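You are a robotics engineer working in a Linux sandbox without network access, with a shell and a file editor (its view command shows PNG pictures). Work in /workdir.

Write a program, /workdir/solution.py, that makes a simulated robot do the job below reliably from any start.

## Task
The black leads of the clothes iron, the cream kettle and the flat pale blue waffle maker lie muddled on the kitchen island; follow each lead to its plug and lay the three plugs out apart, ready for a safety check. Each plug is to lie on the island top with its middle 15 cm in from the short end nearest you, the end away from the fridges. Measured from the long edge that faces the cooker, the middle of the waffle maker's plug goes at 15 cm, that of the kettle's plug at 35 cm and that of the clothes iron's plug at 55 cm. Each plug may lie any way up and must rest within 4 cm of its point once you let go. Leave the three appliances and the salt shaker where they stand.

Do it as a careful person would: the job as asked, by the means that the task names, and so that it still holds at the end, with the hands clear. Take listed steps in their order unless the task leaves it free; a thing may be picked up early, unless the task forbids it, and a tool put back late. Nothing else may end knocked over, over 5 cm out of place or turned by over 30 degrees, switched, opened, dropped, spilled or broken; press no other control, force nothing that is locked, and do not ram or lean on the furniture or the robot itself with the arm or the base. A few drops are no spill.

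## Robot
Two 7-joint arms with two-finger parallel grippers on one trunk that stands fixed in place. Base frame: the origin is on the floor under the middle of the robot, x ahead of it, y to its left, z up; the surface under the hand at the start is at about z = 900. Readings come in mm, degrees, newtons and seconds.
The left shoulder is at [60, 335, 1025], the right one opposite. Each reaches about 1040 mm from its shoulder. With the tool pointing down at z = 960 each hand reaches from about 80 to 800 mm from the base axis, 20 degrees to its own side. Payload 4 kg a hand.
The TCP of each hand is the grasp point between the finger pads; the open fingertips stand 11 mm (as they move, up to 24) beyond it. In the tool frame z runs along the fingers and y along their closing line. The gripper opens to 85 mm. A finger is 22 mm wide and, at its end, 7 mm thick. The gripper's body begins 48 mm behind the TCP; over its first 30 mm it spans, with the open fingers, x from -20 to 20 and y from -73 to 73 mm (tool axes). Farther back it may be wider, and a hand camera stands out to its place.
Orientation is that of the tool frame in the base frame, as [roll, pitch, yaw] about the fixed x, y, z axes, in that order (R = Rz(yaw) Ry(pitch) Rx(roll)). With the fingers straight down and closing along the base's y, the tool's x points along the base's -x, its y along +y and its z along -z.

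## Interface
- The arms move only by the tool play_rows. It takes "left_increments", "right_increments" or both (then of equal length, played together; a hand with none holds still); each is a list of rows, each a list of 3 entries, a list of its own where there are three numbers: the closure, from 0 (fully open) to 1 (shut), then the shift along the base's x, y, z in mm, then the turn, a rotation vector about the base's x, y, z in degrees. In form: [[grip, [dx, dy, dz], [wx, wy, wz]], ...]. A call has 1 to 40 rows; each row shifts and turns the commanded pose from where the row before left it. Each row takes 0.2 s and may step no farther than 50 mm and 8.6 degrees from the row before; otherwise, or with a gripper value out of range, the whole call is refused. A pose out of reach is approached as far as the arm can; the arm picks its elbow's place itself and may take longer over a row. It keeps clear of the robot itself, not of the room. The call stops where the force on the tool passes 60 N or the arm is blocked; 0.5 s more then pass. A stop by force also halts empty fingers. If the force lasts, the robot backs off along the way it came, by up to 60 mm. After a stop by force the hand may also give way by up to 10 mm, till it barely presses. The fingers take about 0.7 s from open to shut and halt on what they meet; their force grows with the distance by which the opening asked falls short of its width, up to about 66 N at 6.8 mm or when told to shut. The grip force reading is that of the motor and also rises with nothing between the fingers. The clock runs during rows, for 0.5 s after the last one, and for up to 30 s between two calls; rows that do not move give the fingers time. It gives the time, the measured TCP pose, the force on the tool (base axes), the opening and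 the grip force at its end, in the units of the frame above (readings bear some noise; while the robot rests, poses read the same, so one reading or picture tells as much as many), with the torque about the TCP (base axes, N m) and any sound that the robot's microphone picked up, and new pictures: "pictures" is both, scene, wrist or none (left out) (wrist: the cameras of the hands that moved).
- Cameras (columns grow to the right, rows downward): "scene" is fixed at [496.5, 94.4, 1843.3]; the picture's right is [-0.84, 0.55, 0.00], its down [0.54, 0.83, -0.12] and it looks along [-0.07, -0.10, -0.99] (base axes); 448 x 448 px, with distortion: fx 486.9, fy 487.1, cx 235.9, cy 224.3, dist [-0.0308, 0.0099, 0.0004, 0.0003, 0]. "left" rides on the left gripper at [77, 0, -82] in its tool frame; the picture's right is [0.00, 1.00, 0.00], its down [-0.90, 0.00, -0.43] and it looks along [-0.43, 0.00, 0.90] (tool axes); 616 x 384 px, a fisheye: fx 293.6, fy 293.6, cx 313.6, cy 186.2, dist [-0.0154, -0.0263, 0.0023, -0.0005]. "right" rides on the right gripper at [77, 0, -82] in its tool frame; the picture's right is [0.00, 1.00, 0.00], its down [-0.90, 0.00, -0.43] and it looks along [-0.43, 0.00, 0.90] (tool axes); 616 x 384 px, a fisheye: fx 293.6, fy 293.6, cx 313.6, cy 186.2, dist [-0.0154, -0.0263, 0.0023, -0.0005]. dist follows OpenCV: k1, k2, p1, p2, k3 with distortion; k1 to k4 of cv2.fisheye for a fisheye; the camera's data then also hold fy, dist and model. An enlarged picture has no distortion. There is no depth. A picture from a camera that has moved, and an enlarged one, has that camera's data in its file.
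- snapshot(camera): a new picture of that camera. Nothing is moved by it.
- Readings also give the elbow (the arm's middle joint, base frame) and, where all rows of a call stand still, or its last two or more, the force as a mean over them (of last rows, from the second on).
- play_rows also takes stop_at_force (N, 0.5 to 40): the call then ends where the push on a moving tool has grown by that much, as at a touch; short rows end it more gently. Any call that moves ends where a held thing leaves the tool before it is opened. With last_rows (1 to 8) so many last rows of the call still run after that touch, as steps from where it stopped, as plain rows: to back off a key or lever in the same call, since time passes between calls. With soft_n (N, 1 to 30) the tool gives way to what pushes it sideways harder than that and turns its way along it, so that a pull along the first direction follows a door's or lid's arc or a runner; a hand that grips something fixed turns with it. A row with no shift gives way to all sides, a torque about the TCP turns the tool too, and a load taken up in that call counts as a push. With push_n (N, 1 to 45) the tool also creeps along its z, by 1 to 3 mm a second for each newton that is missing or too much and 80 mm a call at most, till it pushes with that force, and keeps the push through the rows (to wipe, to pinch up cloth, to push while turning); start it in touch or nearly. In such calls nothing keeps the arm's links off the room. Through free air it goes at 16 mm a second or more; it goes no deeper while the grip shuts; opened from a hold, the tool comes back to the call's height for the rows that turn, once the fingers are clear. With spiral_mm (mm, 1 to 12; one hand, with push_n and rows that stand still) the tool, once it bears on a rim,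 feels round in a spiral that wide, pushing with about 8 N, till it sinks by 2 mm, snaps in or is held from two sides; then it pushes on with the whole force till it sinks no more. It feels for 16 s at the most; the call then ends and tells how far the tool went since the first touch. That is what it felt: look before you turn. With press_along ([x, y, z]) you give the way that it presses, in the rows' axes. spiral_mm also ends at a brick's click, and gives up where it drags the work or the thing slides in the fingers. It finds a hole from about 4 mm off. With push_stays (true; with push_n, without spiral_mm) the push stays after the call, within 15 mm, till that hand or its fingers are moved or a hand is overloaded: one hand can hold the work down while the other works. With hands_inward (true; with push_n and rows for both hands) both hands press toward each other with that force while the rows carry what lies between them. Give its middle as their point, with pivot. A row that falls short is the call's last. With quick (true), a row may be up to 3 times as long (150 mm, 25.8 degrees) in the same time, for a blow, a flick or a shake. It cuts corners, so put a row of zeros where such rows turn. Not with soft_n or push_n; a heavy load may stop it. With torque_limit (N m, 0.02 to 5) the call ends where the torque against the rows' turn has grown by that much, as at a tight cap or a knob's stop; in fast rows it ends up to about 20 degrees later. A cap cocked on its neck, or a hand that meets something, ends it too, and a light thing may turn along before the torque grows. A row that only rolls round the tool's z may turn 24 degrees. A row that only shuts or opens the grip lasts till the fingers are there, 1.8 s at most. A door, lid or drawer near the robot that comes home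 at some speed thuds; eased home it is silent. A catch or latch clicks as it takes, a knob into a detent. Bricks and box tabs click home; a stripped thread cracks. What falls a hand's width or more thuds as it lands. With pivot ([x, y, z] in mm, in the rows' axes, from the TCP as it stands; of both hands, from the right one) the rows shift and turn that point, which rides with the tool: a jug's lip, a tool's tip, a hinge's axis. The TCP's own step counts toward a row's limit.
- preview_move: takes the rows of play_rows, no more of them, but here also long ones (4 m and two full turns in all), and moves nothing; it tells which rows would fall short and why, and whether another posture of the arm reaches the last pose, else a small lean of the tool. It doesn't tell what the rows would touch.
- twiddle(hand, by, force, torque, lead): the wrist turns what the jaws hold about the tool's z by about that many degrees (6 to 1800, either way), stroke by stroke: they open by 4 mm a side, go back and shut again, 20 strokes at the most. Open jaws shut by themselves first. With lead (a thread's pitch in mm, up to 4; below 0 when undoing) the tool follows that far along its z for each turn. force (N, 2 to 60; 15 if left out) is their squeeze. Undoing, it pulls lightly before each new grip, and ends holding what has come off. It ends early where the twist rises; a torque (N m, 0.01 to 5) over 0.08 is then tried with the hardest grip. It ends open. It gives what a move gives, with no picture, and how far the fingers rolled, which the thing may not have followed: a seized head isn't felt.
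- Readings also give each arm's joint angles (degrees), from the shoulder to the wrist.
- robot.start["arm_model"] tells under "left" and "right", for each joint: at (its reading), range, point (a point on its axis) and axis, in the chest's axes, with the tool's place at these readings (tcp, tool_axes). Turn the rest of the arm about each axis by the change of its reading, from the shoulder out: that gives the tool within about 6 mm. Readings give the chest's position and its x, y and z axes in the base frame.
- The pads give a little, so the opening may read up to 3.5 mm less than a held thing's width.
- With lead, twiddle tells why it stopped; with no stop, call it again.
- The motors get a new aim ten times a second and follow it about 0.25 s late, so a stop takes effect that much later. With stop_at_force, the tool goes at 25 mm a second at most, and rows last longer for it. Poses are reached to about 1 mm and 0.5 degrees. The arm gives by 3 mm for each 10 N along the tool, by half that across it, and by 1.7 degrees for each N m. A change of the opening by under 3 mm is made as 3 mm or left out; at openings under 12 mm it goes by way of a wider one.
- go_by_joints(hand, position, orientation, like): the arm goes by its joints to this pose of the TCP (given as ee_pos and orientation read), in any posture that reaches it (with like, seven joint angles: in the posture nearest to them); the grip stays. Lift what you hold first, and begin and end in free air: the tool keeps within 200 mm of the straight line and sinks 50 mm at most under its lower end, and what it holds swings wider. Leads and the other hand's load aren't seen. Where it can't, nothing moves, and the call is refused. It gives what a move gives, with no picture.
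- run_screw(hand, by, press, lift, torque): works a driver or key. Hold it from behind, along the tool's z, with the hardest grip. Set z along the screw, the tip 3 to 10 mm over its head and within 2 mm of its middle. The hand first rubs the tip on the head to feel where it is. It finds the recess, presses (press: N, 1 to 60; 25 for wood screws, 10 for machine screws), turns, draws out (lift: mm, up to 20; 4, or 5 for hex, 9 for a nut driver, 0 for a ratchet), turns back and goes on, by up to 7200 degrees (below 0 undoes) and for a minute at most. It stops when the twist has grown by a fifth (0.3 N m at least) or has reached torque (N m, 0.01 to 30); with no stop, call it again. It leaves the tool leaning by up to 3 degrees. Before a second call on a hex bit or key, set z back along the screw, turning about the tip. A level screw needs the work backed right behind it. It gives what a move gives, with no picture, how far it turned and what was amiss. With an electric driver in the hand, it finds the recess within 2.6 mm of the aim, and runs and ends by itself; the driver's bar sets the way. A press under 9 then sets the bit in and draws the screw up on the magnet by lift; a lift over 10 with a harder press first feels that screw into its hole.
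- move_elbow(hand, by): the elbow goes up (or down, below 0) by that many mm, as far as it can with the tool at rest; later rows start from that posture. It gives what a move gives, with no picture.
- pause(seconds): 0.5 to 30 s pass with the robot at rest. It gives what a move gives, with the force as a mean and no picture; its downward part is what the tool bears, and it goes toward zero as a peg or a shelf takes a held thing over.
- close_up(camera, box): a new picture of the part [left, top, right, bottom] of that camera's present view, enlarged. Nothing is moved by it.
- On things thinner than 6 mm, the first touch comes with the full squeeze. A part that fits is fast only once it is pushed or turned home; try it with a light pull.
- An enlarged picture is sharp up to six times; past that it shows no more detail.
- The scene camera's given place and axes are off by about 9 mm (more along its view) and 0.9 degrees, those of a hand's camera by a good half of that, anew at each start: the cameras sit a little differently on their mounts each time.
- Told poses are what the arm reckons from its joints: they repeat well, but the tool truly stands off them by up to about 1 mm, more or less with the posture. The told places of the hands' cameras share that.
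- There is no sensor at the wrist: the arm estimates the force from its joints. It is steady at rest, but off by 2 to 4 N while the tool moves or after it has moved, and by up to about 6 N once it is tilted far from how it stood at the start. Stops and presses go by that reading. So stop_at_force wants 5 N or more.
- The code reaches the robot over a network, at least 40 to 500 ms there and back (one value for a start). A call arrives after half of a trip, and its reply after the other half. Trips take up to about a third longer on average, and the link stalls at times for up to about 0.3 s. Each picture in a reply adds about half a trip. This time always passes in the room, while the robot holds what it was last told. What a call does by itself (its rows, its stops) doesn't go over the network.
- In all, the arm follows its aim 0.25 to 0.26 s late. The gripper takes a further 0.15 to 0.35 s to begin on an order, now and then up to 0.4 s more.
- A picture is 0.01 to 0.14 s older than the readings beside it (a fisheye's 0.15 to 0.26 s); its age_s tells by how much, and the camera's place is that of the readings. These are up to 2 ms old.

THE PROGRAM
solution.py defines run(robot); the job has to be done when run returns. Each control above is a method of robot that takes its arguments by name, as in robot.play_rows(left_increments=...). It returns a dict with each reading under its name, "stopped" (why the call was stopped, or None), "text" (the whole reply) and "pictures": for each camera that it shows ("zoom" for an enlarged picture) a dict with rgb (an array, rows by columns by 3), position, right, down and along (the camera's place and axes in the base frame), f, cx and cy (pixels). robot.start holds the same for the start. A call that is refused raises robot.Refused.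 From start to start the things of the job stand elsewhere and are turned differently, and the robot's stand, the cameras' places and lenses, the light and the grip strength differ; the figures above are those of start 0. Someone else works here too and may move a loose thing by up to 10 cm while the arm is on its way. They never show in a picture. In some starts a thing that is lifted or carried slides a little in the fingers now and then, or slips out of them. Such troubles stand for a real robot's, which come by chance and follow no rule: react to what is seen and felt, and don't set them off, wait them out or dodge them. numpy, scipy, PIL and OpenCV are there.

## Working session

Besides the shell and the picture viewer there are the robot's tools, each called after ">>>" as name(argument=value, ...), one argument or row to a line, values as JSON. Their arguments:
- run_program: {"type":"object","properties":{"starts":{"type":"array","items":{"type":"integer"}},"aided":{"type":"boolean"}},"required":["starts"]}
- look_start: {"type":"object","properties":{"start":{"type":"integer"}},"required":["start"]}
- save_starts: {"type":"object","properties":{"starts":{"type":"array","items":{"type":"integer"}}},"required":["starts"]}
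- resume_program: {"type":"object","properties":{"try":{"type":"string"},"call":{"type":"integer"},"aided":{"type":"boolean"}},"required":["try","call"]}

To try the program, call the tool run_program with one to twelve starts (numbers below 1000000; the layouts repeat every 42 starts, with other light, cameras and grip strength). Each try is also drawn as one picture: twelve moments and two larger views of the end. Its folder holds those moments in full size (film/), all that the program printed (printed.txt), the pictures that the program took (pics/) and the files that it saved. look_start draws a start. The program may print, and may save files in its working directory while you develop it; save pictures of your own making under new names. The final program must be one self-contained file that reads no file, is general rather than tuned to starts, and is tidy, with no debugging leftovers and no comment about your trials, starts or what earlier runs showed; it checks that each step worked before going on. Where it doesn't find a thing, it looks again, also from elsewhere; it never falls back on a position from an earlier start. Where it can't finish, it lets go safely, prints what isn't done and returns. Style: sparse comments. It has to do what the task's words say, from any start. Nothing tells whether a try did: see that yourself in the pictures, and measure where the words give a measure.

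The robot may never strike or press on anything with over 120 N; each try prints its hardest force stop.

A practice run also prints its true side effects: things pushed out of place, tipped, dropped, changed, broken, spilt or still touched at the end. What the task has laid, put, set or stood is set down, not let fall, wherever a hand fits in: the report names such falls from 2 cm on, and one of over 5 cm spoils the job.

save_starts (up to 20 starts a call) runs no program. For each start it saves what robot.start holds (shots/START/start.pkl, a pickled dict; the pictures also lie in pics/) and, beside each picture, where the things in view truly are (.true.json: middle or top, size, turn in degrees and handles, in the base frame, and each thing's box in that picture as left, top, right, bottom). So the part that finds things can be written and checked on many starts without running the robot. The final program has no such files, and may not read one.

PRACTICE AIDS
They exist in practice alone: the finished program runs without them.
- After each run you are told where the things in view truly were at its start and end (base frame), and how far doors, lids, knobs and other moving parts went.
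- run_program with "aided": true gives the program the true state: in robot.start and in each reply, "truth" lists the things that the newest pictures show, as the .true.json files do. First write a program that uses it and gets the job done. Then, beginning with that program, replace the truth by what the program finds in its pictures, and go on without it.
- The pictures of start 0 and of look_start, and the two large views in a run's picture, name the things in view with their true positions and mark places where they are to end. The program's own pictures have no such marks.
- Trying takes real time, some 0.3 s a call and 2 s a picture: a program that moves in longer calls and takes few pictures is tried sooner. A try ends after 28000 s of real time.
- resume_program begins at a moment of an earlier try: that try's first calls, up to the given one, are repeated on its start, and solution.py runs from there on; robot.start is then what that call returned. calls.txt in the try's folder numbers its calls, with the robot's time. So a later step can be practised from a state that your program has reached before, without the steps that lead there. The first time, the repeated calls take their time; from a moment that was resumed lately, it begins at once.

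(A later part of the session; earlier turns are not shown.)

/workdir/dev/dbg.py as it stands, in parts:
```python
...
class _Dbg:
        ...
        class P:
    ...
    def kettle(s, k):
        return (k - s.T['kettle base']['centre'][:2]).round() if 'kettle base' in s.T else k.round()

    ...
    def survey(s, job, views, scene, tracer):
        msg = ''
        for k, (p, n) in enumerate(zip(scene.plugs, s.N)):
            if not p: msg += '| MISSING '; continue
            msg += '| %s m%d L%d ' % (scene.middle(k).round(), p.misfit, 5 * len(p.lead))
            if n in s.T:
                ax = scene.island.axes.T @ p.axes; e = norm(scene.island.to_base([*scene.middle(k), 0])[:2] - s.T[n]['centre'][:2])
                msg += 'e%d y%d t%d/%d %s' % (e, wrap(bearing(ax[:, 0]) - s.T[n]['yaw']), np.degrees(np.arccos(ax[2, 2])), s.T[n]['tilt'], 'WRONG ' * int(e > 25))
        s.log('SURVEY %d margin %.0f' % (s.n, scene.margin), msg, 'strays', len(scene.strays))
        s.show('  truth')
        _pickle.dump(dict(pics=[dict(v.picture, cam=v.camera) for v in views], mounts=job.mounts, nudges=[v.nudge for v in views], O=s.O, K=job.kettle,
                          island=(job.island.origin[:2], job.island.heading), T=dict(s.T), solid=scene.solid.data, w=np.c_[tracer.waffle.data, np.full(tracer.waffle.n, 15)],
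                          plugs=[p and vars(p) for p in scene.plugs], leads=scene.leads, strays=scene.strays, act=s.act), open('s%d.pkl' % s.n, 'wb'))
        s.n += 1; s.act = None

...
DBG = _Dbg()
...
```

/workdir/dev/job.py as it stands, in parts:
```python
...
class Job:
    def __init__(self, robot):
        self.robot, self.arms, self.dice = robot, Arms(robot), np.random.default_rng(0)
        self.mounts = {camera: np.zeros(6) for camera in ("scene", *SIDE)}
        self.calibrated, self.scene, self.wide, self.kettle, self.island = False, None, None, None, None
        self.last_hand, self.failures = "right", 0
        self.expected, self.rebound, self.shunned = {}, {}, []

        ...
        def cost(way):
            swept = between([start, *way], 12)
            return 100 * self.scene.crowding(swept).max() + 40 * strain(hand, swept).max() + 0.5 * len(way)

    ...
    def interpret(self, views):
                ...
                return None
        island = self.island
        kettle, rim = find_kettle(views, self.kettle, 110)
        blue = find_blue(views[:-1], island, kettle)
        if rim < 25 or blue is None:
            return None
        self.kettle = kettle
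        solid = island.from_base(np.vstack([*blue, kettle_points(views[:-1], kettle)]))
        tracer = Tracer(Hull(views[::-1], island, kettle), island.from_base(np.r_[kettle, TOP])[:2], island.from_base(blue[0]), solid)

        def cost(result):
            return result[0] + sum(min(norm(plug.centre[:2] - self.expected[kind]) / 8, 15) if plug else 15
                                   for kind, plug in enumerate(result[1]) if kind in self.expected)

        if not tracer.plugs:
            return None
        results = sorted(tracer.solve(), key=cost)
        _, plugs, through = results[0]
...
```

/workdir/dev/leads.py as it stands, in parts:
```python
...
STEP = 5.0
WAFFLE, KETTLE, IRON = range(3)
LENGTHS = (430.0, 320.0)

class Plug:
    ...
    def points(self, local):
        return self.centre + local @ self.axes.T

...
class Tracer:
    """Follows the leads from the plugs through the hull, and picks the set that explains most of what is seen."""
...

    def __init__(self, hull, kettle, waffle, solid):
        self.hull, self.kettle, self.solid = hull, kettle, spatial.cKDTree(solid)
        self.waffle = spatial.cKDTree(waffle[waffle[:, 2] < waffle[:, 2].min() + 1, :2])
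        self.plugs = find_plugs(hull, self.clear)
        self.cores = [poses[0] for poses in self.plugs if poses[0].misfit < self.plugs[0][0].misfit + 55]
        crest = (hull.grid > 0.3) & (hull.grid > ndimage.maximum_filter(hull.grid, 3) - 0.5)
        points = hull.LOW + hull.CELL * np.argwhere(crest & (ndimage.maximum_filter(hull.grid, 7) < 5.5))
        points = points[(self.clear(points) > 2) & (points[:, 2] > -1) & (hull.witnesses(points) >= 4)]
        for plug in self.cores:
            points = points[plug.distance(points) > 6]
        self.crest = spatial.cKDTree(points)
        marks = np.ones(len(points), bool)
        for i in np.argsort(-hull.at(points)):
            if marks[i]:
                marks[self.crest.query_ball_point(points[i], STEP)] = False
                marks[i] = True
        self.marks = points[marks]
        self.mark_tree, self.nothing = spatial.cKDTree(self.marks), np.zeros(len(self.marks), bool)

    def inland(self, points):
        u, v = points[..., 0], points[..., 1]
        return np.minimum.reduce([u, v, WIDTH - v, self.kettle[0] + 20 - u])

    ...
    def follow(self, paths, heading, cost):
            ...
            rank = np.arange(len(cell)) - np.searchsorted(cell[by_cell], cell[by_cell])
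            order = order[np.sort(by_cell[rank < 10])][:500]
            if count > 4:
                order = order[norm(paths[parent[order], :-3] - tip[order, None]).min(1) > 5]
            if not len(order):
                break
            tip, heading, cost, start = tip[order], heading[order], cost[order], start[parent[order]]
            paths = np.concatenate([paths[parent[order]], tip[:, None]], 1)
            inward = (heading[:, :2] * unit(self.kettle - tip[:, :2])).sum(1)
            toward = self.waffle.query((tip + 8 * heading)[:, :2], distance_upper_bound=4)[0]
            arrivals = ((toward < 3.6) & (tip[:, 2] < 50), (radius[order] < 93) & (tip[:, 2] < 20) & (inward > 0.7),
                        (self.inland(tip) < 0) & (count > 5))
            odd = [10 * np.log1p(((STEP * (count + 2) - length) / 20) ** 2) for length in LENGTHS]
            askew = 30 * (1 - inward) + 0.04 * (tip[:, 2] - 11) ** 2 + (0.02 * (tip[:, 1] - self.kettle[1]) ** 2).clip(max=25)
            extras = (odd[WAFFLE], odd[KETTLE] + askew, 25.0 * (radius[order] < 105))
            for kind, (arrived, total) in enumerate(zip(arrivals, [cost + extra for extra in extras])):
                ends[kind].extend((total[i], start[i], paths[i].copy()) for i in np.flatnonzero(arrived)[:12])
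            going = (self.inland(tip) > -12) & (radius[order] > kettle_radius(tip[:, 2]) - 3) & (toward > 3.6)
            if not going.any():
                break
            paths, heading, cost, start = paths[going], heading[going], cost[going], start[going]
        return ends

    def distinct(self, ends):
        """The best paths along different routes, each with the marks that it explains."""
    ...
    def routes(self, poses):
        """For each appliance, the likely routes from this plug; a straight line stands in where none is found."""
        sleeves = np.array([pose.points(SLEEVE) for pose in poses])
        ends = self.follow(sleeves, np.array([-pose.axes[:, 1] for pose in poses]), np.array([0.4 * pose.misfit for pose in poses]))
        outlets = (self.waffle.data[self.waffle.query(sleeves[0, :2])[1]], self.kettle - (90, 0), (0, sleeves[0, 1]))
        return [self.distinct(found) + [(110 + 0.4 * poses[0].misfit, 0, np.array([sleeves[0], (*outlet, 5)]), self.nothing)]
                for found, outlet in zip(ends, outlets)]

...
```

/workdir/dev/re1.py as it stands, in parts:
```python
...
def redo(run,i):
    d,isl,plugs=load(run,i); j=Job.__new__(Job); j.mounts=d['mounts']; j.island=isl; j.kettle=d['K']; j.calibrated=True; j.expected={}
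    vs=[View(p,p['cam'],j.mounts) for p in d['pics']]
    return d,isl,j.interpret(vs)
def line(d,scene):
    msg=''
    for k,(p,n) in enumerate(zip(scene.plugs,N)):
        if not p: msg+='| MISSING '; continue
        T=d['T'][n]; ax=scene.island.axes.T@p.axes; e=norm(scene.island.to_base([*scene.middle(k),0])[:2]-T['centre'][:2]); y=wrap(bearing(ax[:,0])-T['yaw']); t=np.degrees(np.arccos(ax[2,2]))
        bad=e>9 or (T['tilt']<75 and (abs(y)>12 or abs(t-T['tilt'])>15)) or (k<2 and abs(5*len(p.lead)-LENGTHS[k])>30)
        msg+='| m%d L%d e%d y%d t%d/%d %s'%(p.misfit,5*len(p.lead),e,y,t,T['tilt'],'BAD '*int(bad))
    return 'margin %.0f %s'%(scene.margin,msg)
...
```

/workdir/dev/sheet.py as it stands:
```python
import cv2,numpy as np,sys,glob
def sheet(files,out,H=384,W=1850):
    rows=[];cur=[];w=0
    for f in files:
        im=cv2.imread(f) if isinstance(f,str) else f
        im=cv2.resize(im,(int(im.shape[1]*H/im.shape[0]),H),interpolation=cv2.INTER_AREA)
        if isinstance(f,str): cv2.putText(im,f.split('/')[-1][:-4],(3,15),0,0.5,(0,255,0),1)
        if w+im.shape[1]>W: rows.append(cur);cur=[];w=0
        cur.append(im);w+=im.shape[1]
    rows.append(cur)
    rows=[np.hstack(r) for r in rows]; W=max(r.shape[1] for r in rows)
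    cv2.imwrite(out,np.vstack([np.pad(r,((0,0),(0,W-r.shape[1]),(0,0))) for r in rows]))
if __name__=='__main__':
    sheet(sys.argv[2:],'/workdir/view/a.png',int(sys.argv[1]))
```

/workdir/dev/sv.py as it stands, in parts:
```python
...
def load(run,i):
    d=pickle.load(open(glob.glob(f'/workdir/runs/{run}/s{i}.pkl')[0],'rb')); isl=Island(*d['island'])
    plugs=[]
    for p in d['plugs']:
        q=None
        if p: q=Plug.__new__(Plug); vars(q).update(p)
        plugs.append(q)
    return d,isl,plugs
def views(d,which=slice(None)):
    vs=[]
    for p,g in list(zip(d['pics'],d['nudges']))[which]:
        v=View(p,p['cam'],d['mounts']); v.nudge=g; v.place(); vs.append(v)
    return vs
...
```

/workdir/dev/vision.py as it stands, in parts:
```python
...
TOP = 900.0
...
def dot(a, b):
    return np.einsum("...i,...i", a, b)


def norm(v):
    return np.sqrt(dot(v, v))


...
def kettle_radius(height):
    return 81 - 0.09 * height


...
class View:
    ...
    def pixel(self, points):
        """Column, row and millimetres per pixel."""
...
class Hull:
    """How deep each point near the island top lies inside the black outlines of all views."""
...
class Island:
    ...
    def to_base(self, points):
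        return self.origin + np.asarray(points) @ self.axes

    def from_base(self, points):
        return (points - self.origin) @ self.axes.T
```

View /workdir/view/b.png

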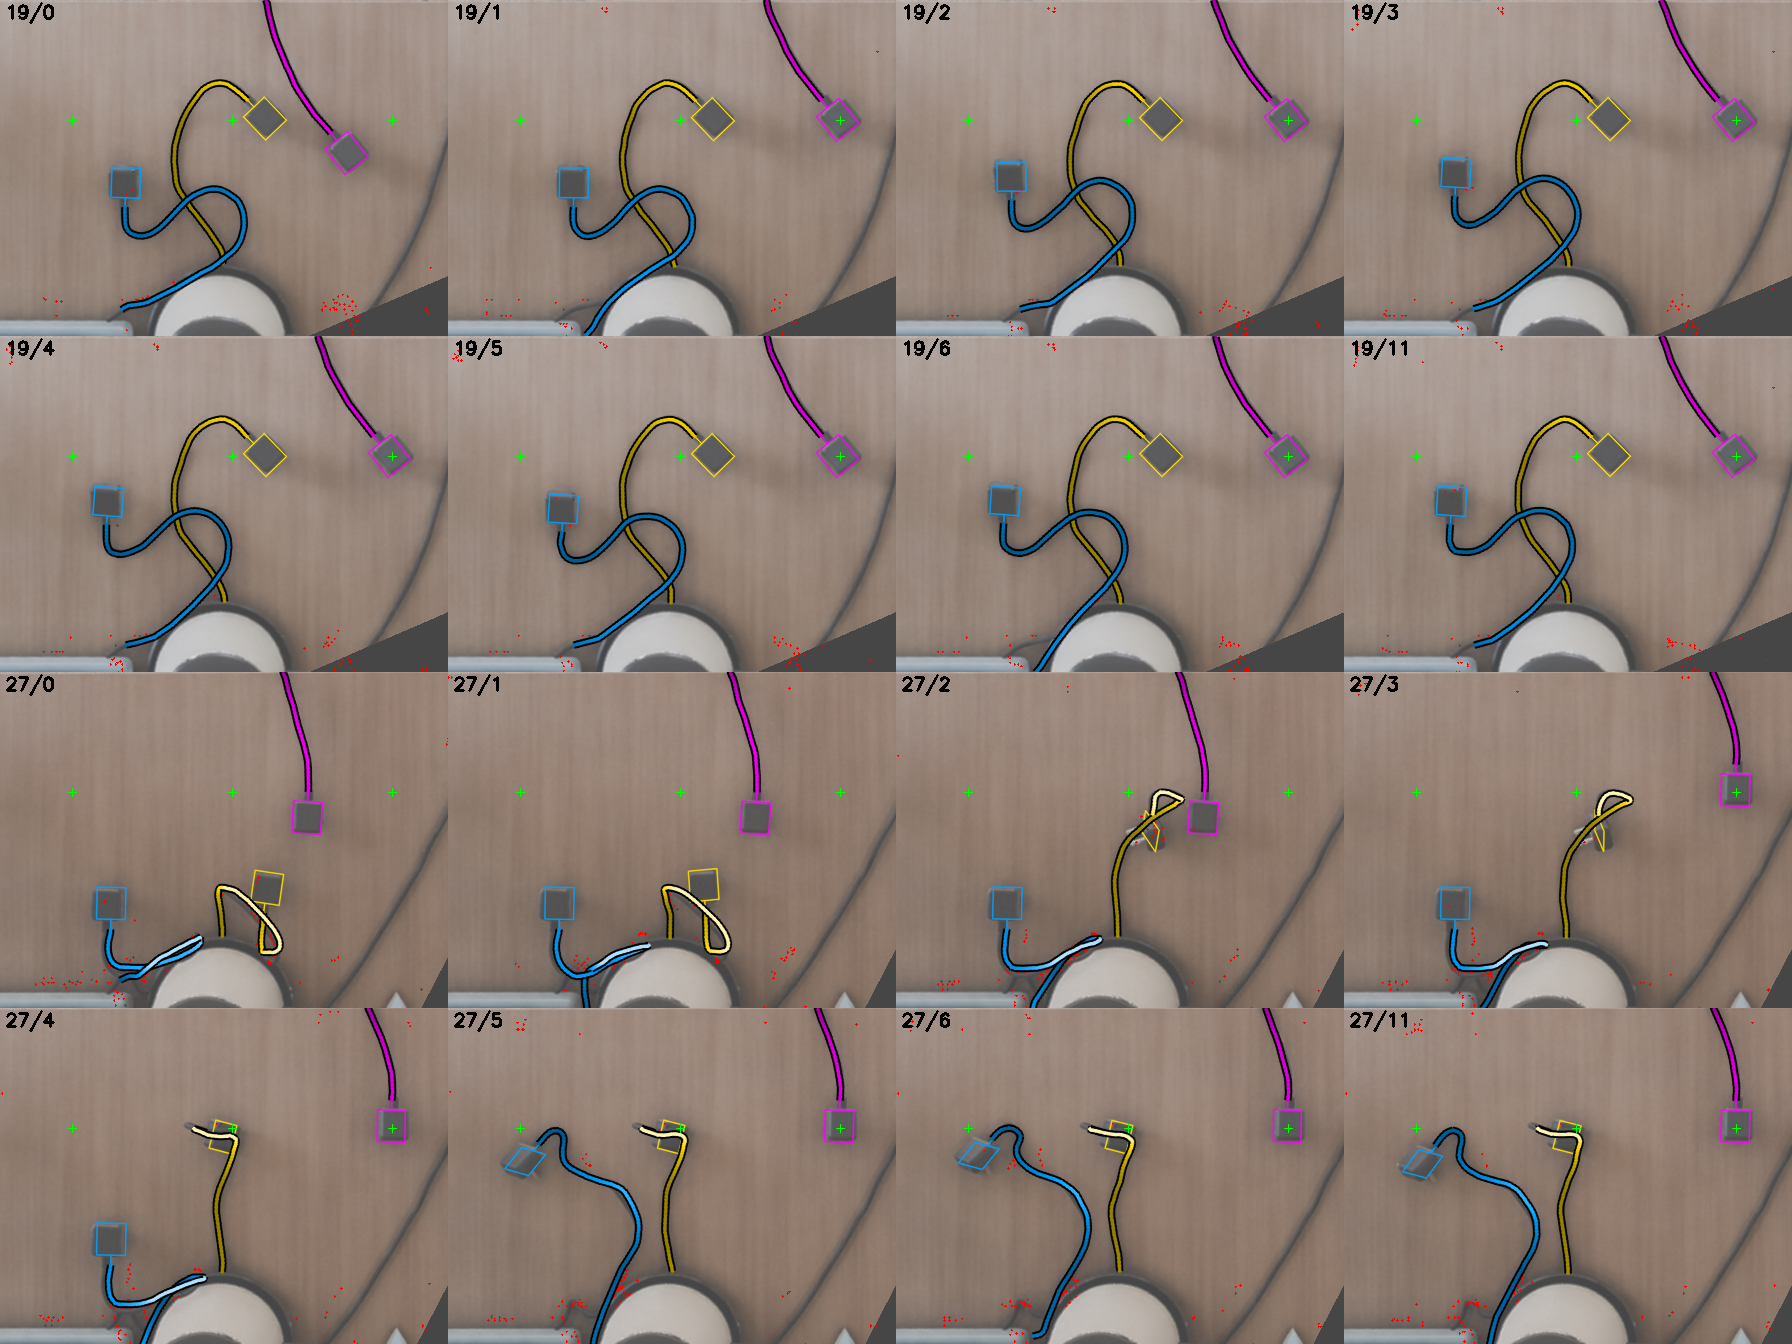

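View /workdir/view/a.png

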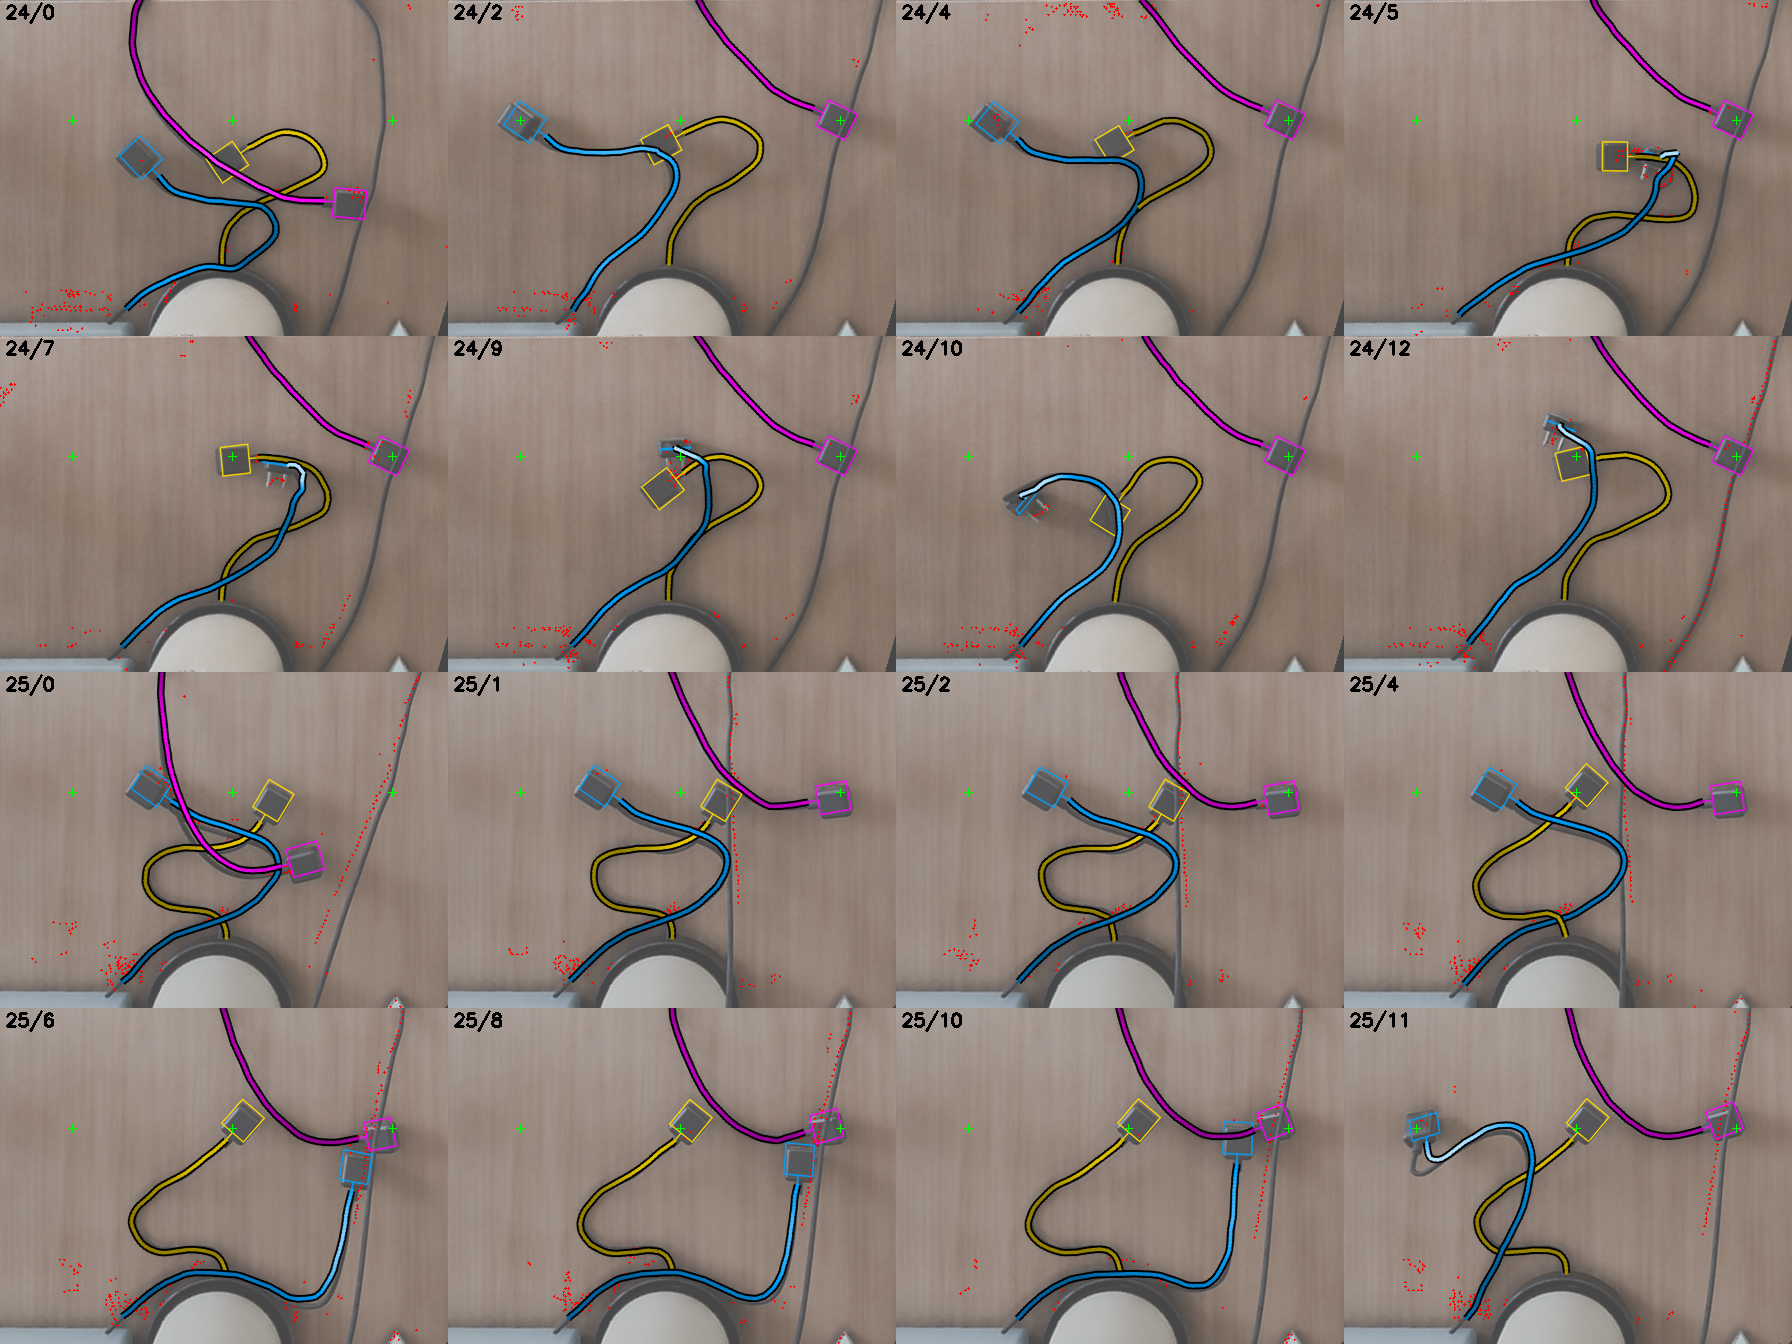

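```bash
cd /workdir/dev; cat > t31.py <<'E'
from sv import *
out=[]
def crops(run,i,centre,R,pts,which,lines=()):
    d,isl,plugs=load(run,i); vs=views(d)
    c=isl.to_base(centre(plugs))
    for j in which:
        v=vs[j]; x,y,s=v.pixel(c); r=R/s; Z=300/(2*r)
        M=np.array([[Z,0,150-Z*x],[0,Z,150-Z*y]]); im=cv2.warpAffine(v.rgb[...,::-1].copy(),M,(300,300),flags=cv2.INTER_CUBIC)
        im=(255*(im/255)**.7).astype('u1')
        for a,b,col in pts(plugs):
            X,Y,_=v.pixel(isl.to_base(np.array([a,b]))); P=np.int32(np.c_[Z*(X-x)+150,Z*(Y-y)+150]*8); cv2.line(im,P[0],P[1],col,1,cv2.LINE_AA,3)
        out.append(im)
def pins(k):
    def f(P):
        p=P[k]; L=[]
        for s in (1,-1):
            for x,y in ((0,11),(11,-11),(-11,-11)): L.append((p.points(np.array([x,y,s*11.5])),p.points(np.array([x,y,s*31.5])),(0,0,255) if s<0 else (255,0,0)))
        L.append((p.points(np.array([0,-20,0])),p.points(np.array([0,-33,0])),(0,255,0)))
        return L
    return f
crops('013_start27',5,lambda P:P[0].centre,50,pins(0),(0,1,2,3,6,9))
crops('011_start18',1,lambda P:P[0].centre,50,pins(0),(0,1,2,3,6,8))
crops('013_start26',0,lambda P:P[0].centre,50,pins(0),(0,1,2,3,6,9))
ax=lambda P:[((400,195,0),(400,195,40),(0,0,255)),((400,195,20),(380,195,20),(0,255,0)),((400,195,20),(400,215,20),(255,0,0))]
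crops('013_start26',0,lambda P:np.array([395,200,20]),60,ax,(0,1,2,3,6,9))
sheet(out,'/workdir/view/a.png',300,1800)
E
python t31.py
```

```text
(no output)
```

View /workdir/view/a.png

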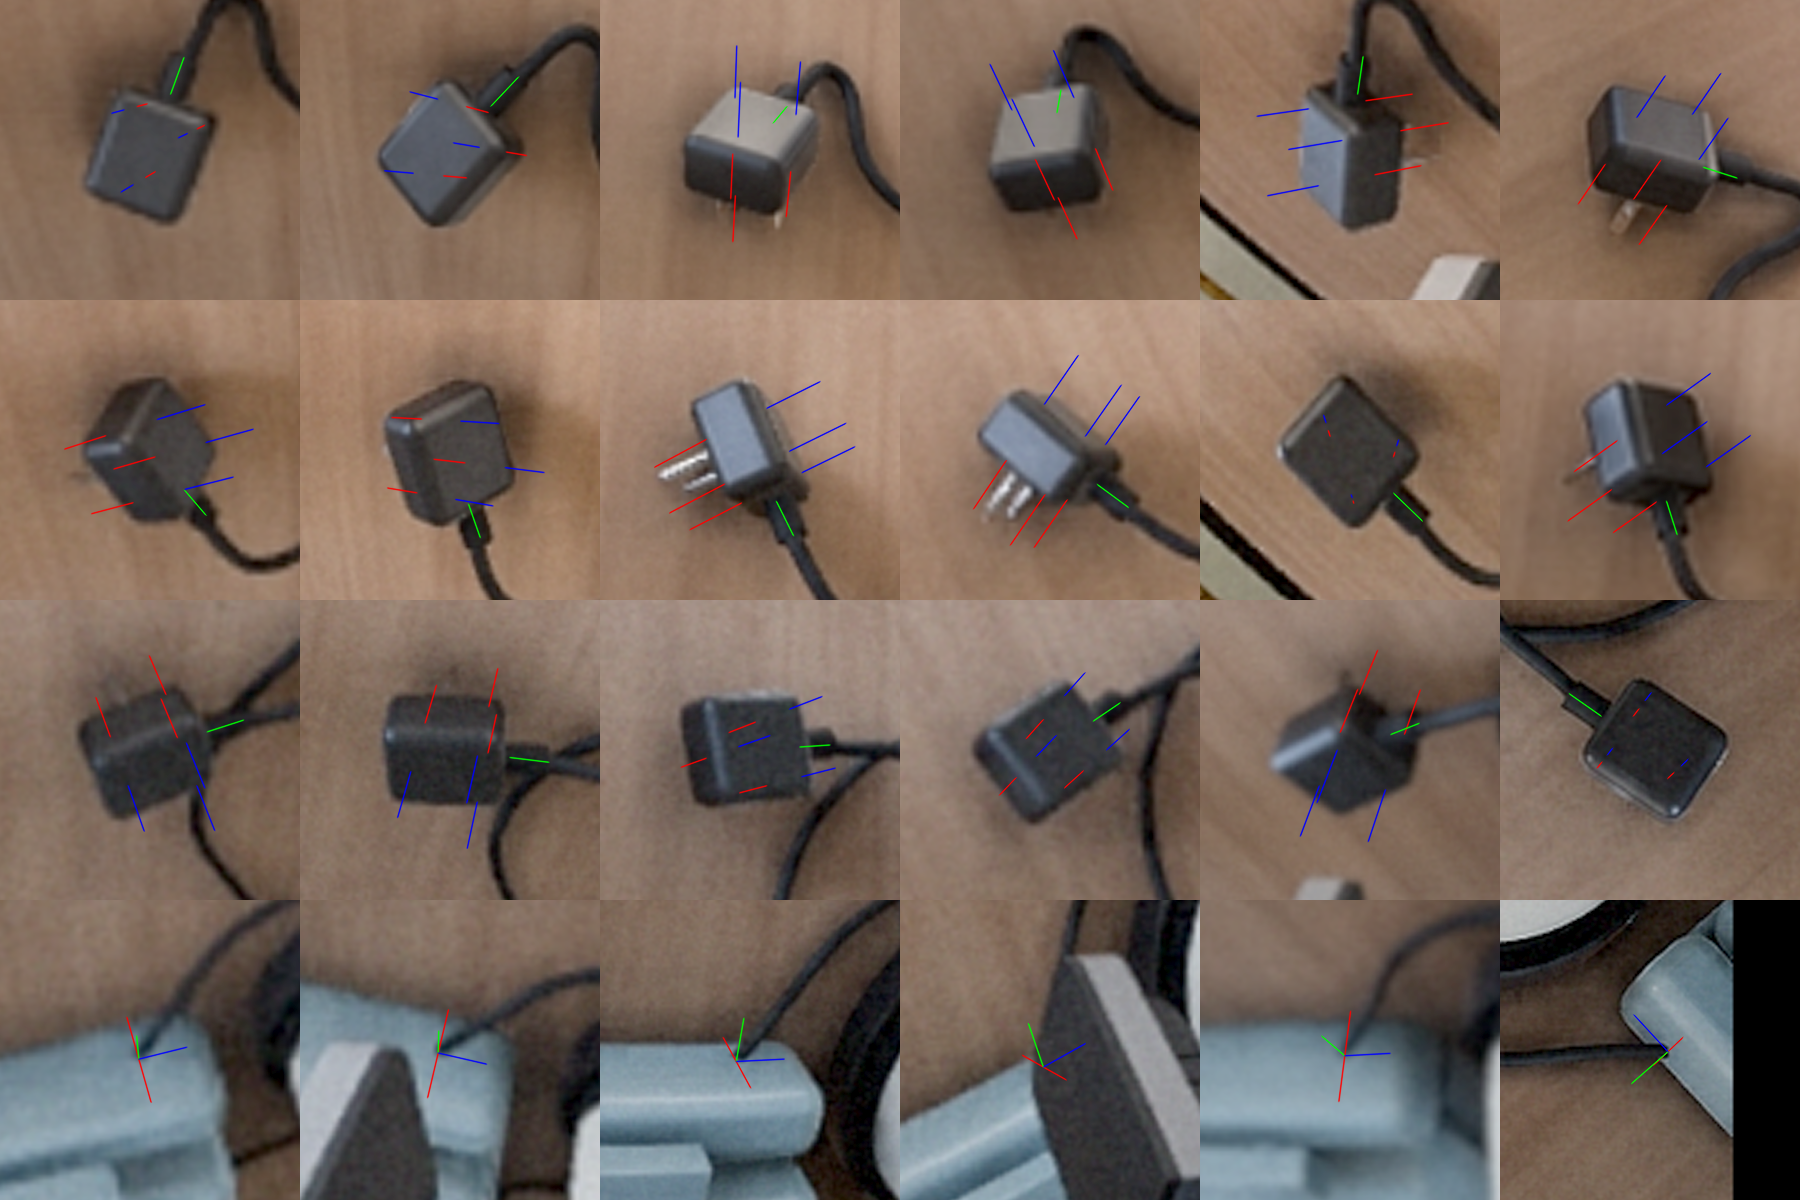

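```bash
cd /workdir/dev; cat > t32.py <<'E'
from sv import *
A=[];E=[];K=[]
for f in sorted(glob.glob('/workdir/runs/01[013]_start*/s*.pkl')):
    run,i=f.split('/')[-2],int(f.split('/')[-1][1:-4])
    if run[:3]=='010' or i>2: continue
    d,isl,plugs=load(run,i); w=d['w'][:,:2]; k=isl.from_base(np.r_[d['K'],900])[:2]
    front=np.median([w[w[:,1].round()==v,0].min() for v in np.unique(w[:,1].round())])
    side=np.median([w[w[:,0].round()==u,1].max() for u in np.unique(w[:,0].round()) if front+10<u<front+70])
    A.append((front,side,*k))
    if plugs[0]: E.append(np.r_[plugs[0].lead[-1],5*len(plugs[0].lead)])
    if plugs[1]: K.append(np.r_[plugs[1].lead[-1],5*len(plugs[1].lead)])
np.set_printoptions(suppress=True,precision=1)
for X in (A,E,K): print(np.percentile(X,(0,10,25,50,75,90,100),axis=0).T)
E
python t32.py
```

```text
[[395.  395.  395.  400.  400.  400.  400. ]
 [220.  220.  225.  225.  225.  229.  230. ]
 [418.1 419.  419.3 419.8 422.1 422.6 423.5]
 [330.2 332.1 333.4 334.2 334.9 335.7 336.7]]
[[375.5 379.4 381.2 383.5 385.7 387.9 453.3]
 [209.  210.7 212.9 214.7 216.7 220.7 235. ]
 [  0.8   4.8   6.8   8.   10.   13.3  46.9]
 [365.  417.  425.  425.  430.  430.  435. ]]
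[[325.6 327.2 328.4 329.5 331.1 332.1 342.6]
 [300.1 336.  336.9 338.6 339.7 342.1 345.4]
 [  3.4   6.2   7.1   8.9  10.   11.9  13.1]
 [280.  320.  320.  320.  325.  325.  340. ]]
```

```bash
cd /workdir/dev; python - <<'E'
s=open('leads.py').read()
s=s.replace("LENGTHS = (430.0, 320.0)","LENGTHS = (445.0, 320.0)")
s=s.replace('''    def __init__(self, hull, kettle, waffle, solid):
        self.hull, self.kettle, self.solid = hull, kettle, spatial.cKDTree(solid)
        self.waffle = spatial.cKDTree(waffle[waffle[:, 2] < waffle[:, 2].min() + 1, :2])
''','''    def __init__(self, hull, kettle, outlets, solid):
        self.hull, self.kettle, self.outlets, self.solid = hull, kettle, outlets, spatial.cKDTree(solid)
''')
a=s.index("            inward = (heading[:, :2]"); b=s.index("            if not going.any():")
s=s[:a]+'''            for i in np.flatnonzero((self.inland(tip) < 0) & (count > 5))[:12]:
                ends[IRON].append((cost[i] + 25 * (radius[order[i]] < 105), start[i], paths[i].copy()))
            for kind, (outlet, length) in enumerate(zip(self.outlets, LENGTHS)):
                gap = norm(outlet - tip)
                ahead = dot(outlet - tip, heading)
                total = cost + 0.08 * (gap ** 2 - ahead ** 2) + 10 * np.log1p(((STEP * (count + 1) + gap - length) / 15) ** 2)
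                near = np.flatnonzero((ahead > 14) & (ahead <= 20) & (gap < 28))
                for i in near[np.argsort(total[near])[:12]]:
                    ends[kind].append((total[i], start[i], np.vstack([paths[i], np.linspace(tip[i], outlet, 4)[1:]])))
            going = (self.inland(tip) > -12) & (radius[order] > kettle_radius(tip[:, 2]) - 3)
'''+s[b:]
s=s.replace('''        outlets = (self.waffle.data[self.waffle.query(sleeves[0, :2])[1]], self.kettle - (90, 0), (0, sleeves[0, 1]))
        return [self.distinct(found) + [(110 + 0.4 * poses[0].misfit, 0, np.array([sleeves[0], (*outlet, 5)]), self.nothing)]
                for found, outlet in zip(ends, outlets)]''','''        return [self.distinct(found) + [(110 + 0.4 * poses[0].misfit, 0, np.array([sleeves[0], outlet]), self.nothing)]
                for found, outlet in zip(ends, [*self.outlets, (0, sleeves[0, 1], 5)])]''')
open('leads.py','w').write(s)
s=open('room.py').read()
s+='''

def find_outlets(waffle, kettle):
    """Where the leads leave the waffle maker's back, near its corner, and the kettle's base (the island's axes)."""
    u, v, _ = waffle.round().T
    back = np.mean(np.percentile([u[v == row].min() for row in np.unique(v)], (20, 35, 50)))
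    side = np.mean(np.percentile([v[u == row].max() for row in np.unique(u[u < back + 80])], (40, 60, 80)))
    return np.array([(back + 2, side - 29, 20), (kettle[0] - 88, kettle[1] + 2, 10)])
'''
open('room.py','w').write(s)
s=open('job.py').read()
s=s.replace('''        tracer = Tracer(Hull(views[::-1], island, kettle), island.from_base(np.r_[kettle, TOP])[:2], island.from_base(blue[0]), solid)
''','''        axis = island.from_base(np.r_[kettle, TOP])[:2]
        tracer = Tracer(Hull(views[::-1], island, kettle), axis, find_outlets(island.from_base(blue[0]), axis), solid)
''')
open('job.py','w').write(s)
s=open('dbg.py').read()
s=s.replace("w=np.c_[tracer.waffle.data, np.full(tracer.waffle.n, 15)],","outlets=tracer.outlets,")
open('dbg.py','w').write(s)
E
cat > reall.py <<'E'
"""re-interpret all recorded surveys of the given runs; keep light copies in /tmp/light"""
from re1 import *
import pickle
os.makedirs('/workdir/light',exist_ok=True)
for run in sys.argv[1:]:
    run=os.path.basename(run.rstrip('/'))
    for i in range(40):
        if not os.path.exists(f'/workdir/runs/{run}/s{i}.pkl'): break
        d,isl,scene=redo(run,i)
        print(run,i,scene and line(d,scene),scene and J.DBG.tracer.outlets[0,:2].round(),flush=True)
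        if not scene: continue
        d.pop('pics'); d.update(plugs=[p and vars(p) for p in scene.plugs],leads=scene.leads,strays=scene.strays,outlets=J.DBG.tracer.outlets,solid=scene.solid.data,margin=scene.margin)
        pickle.dump(d,open(f'/workdir/light/{run}_{i}.pkl','wb'))
E
export OMP_NUM_THREADS=1 OPENBLAS_NUM_THREADS=1
(OUT=/workdir/view/b.png python re1.py 013_start19 1 6 013_start27 0 1 5 11 > /tmp/r1.txt 2>&1 &) ; python re1.py 010_start8 0 1 009_start23 4 013_start26 0 013_start24 5 12; sleep 5; cat /tmp/r1.txt; python - <<'E'
import cv2,numpy as np
a,b=[cv2.imread(f'/workdir/view/{n}.png') for n in 'ab']; cv2.imwrite('/workdir/view/a.png',np.vstack([a,b]))
E
```

```text
8/0 18s 306MB 2.79 margin 30 | m3 L450 e1 y0 t3/3 | m13 L330 e1 y3 t7/0 | m4 L210 e1 y1 t2/3 
8/1 14s 407MB 2.79 margin 11 | m2 L445 e0 y0 t2/3 | m7 L225 e1 y0 t2/0 BAD | m3 L210 e1 y0 t3/3 
23/4 15s 417MB 2.92 margin 140 | m24 L365 e2 y4 t40/34 BAD | m19 L325 e2 y0 t48/46 | m2 L730 e1 y0 t7/6 
26/0 13s 425MB 2.97 margin 38 | m30 L450 e2 y0 t4/1 | m4 L320 e3 y-1 t19/2 BAD | m0 L245 e0 y0 t2/0 
24/5 11s 429MB 2.84 margin 57 | m54 L430 e8 y178 t82/96 | m6 L325 e0 y0 t38/38 | m2 L215 e1 y-1 t6/6 
24/12 10s 429MB 2.85 margin 151 | m37 L450 e9 y-179 t88/90 BAD | m4 L325 e0 y0 t17/15 | m3 L215 e1 y-1 t7/6 
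19/1 13s 301MB 3.04 margin 55 | m4 L450 e1 y1 t20/20 | m6 L325 e0 y-1 t1/0 | m3 L150 e0 y0 t6/9 
19/6 13s 407MB 3.05 margin 28 | m16 L450 e1 y0 t29/26 | m5 L325 e1 y-1 t2/0 | m2 L150 e0 y0 t5/9 
27/0 12s 412MB 3.0 margin 43 | m2 L380 e0 y1 t2/3 BAD | m4 L325 e1 y-1 t12/10 | m1 L165 e0 y0 t0/1 
27/1 12s 416MB 3.12 margin 66 | m4 L370 e0 y1 t1/3 BAD | m31 L325 e1 y1 t16/12 | m4 L165 e0 y0 t0/1 
27/5 12s 416MB 3.03 margin 26 | m12 L10 e1 y1 t47/45 BAD | m12 L325 e0 y1 t47/45 | m9 L130 e2 y0 t9/6 
27/11 9s 425MB 3.02 margin 44 | m13 L10 e0 y2 t47/45 BAD | m11 L325 e6 y0 t47/45 | m9 L130 e2 y0 t9/6 
```

View /workdir/view/a.png

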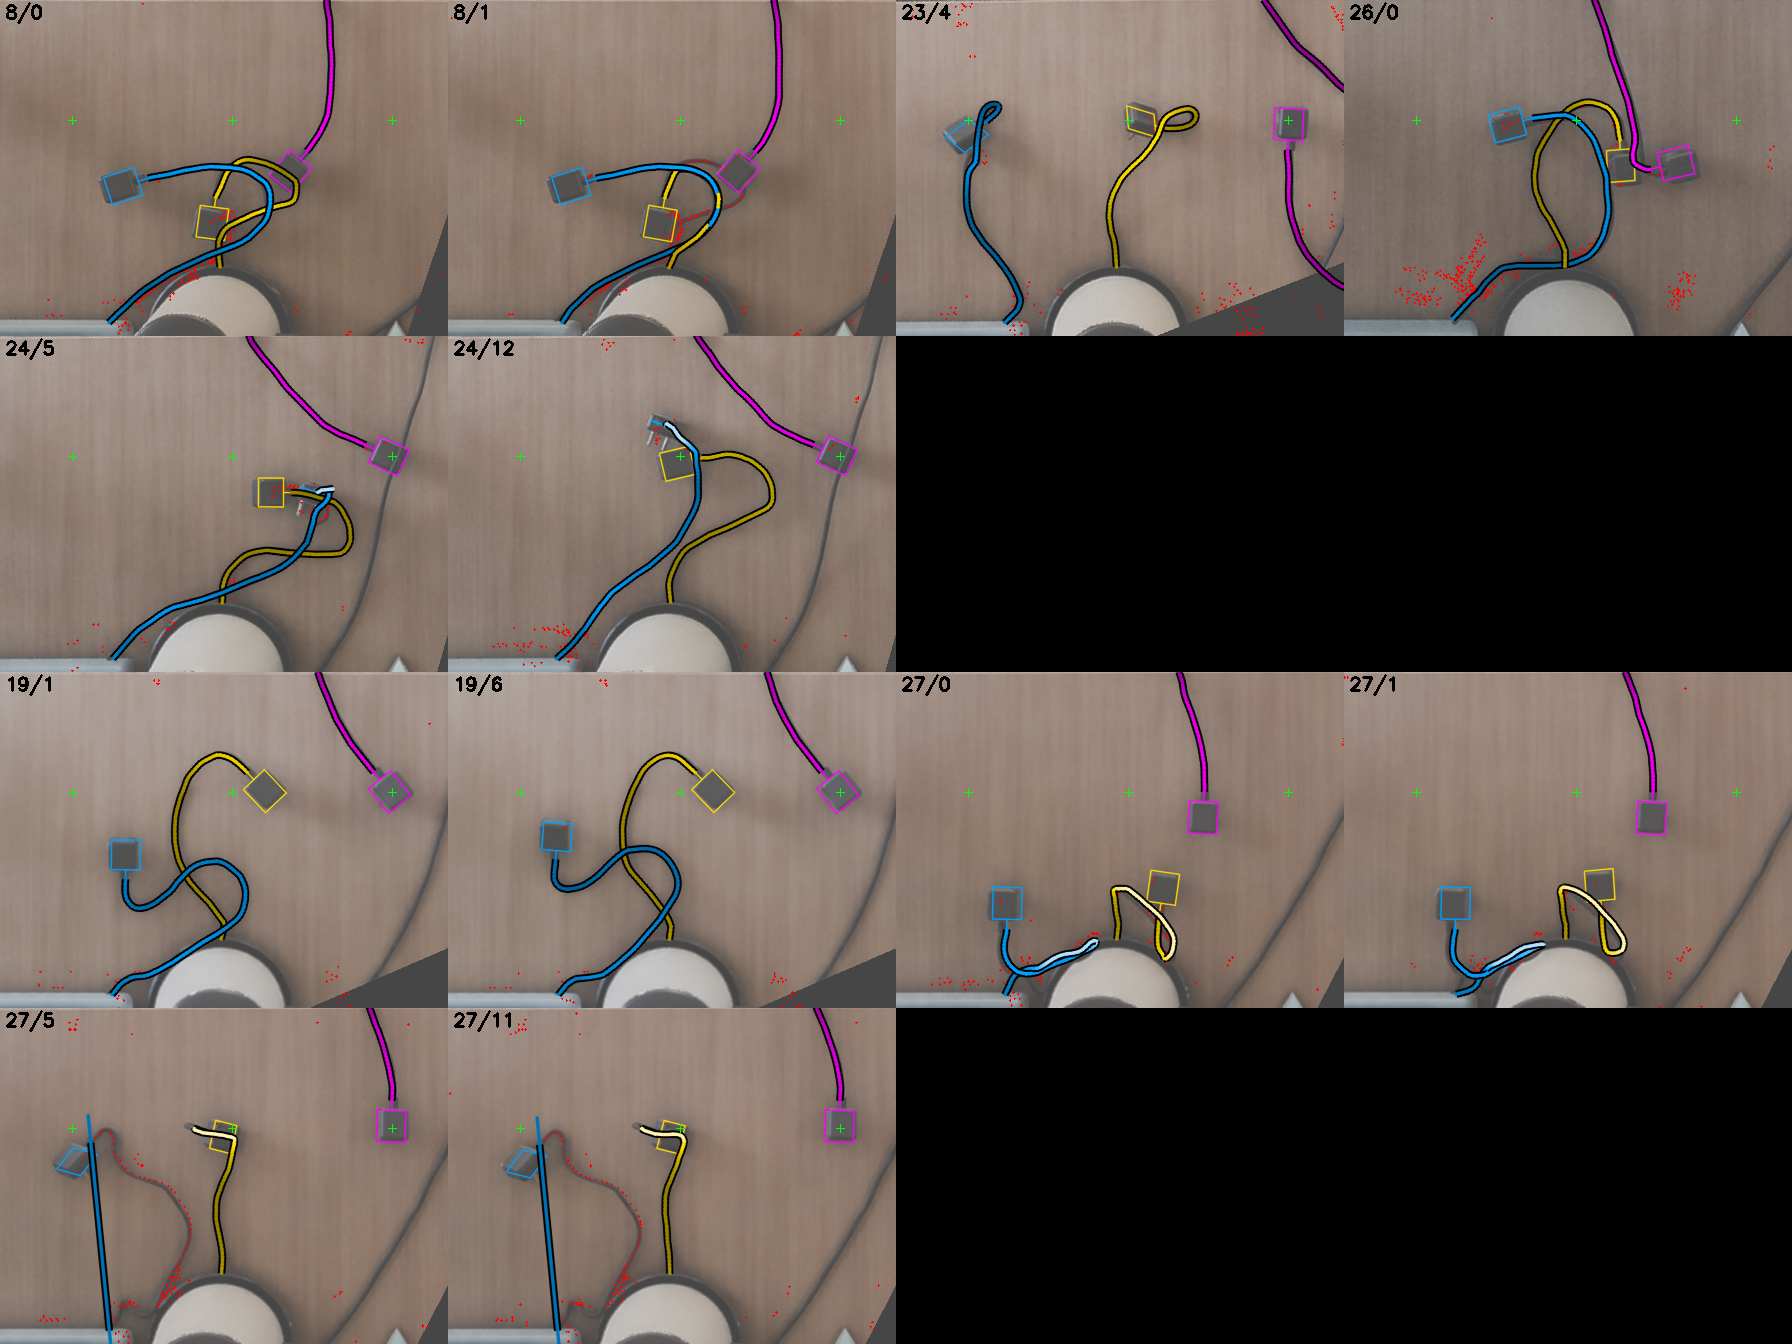

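```bash
cd /workdir/dev; cat > t33.py <<'E'
from sv import *
out=[]
for spec in sys.argv[1:]:
    run,i,c,R,which=spec.split(':'); d,isl,plugs=load(run,int(i)); vs=views(d); c=isl.to_base(np.array(eval(c),float)); R=float(R)
    for j in which:
        v=vs[int(j)]; x,y,s=v.pixel(c); r=R/s; Z=300/(2*r)
        im=cv2.warpAffine(v.rgb[...,::-1].copy(),np.array([[Z,0,150-Z*x],[0,Z,150-Z*y]]),(300,300),flags=cv2.INTER_CUBIC)
        out.append((255*(im/255)**.7).astype('u1'))
sheet(out,'/workdir/view/a.png',300,1800)
E
python t33.py 013_start27:0:350,240,50:120:012358 013_start27:5:370,230,30:90:012358 009_start23:4:260,170,30:170:012358 010_start8:1:250,360,20:110:024568
```

```text
(no output)
```

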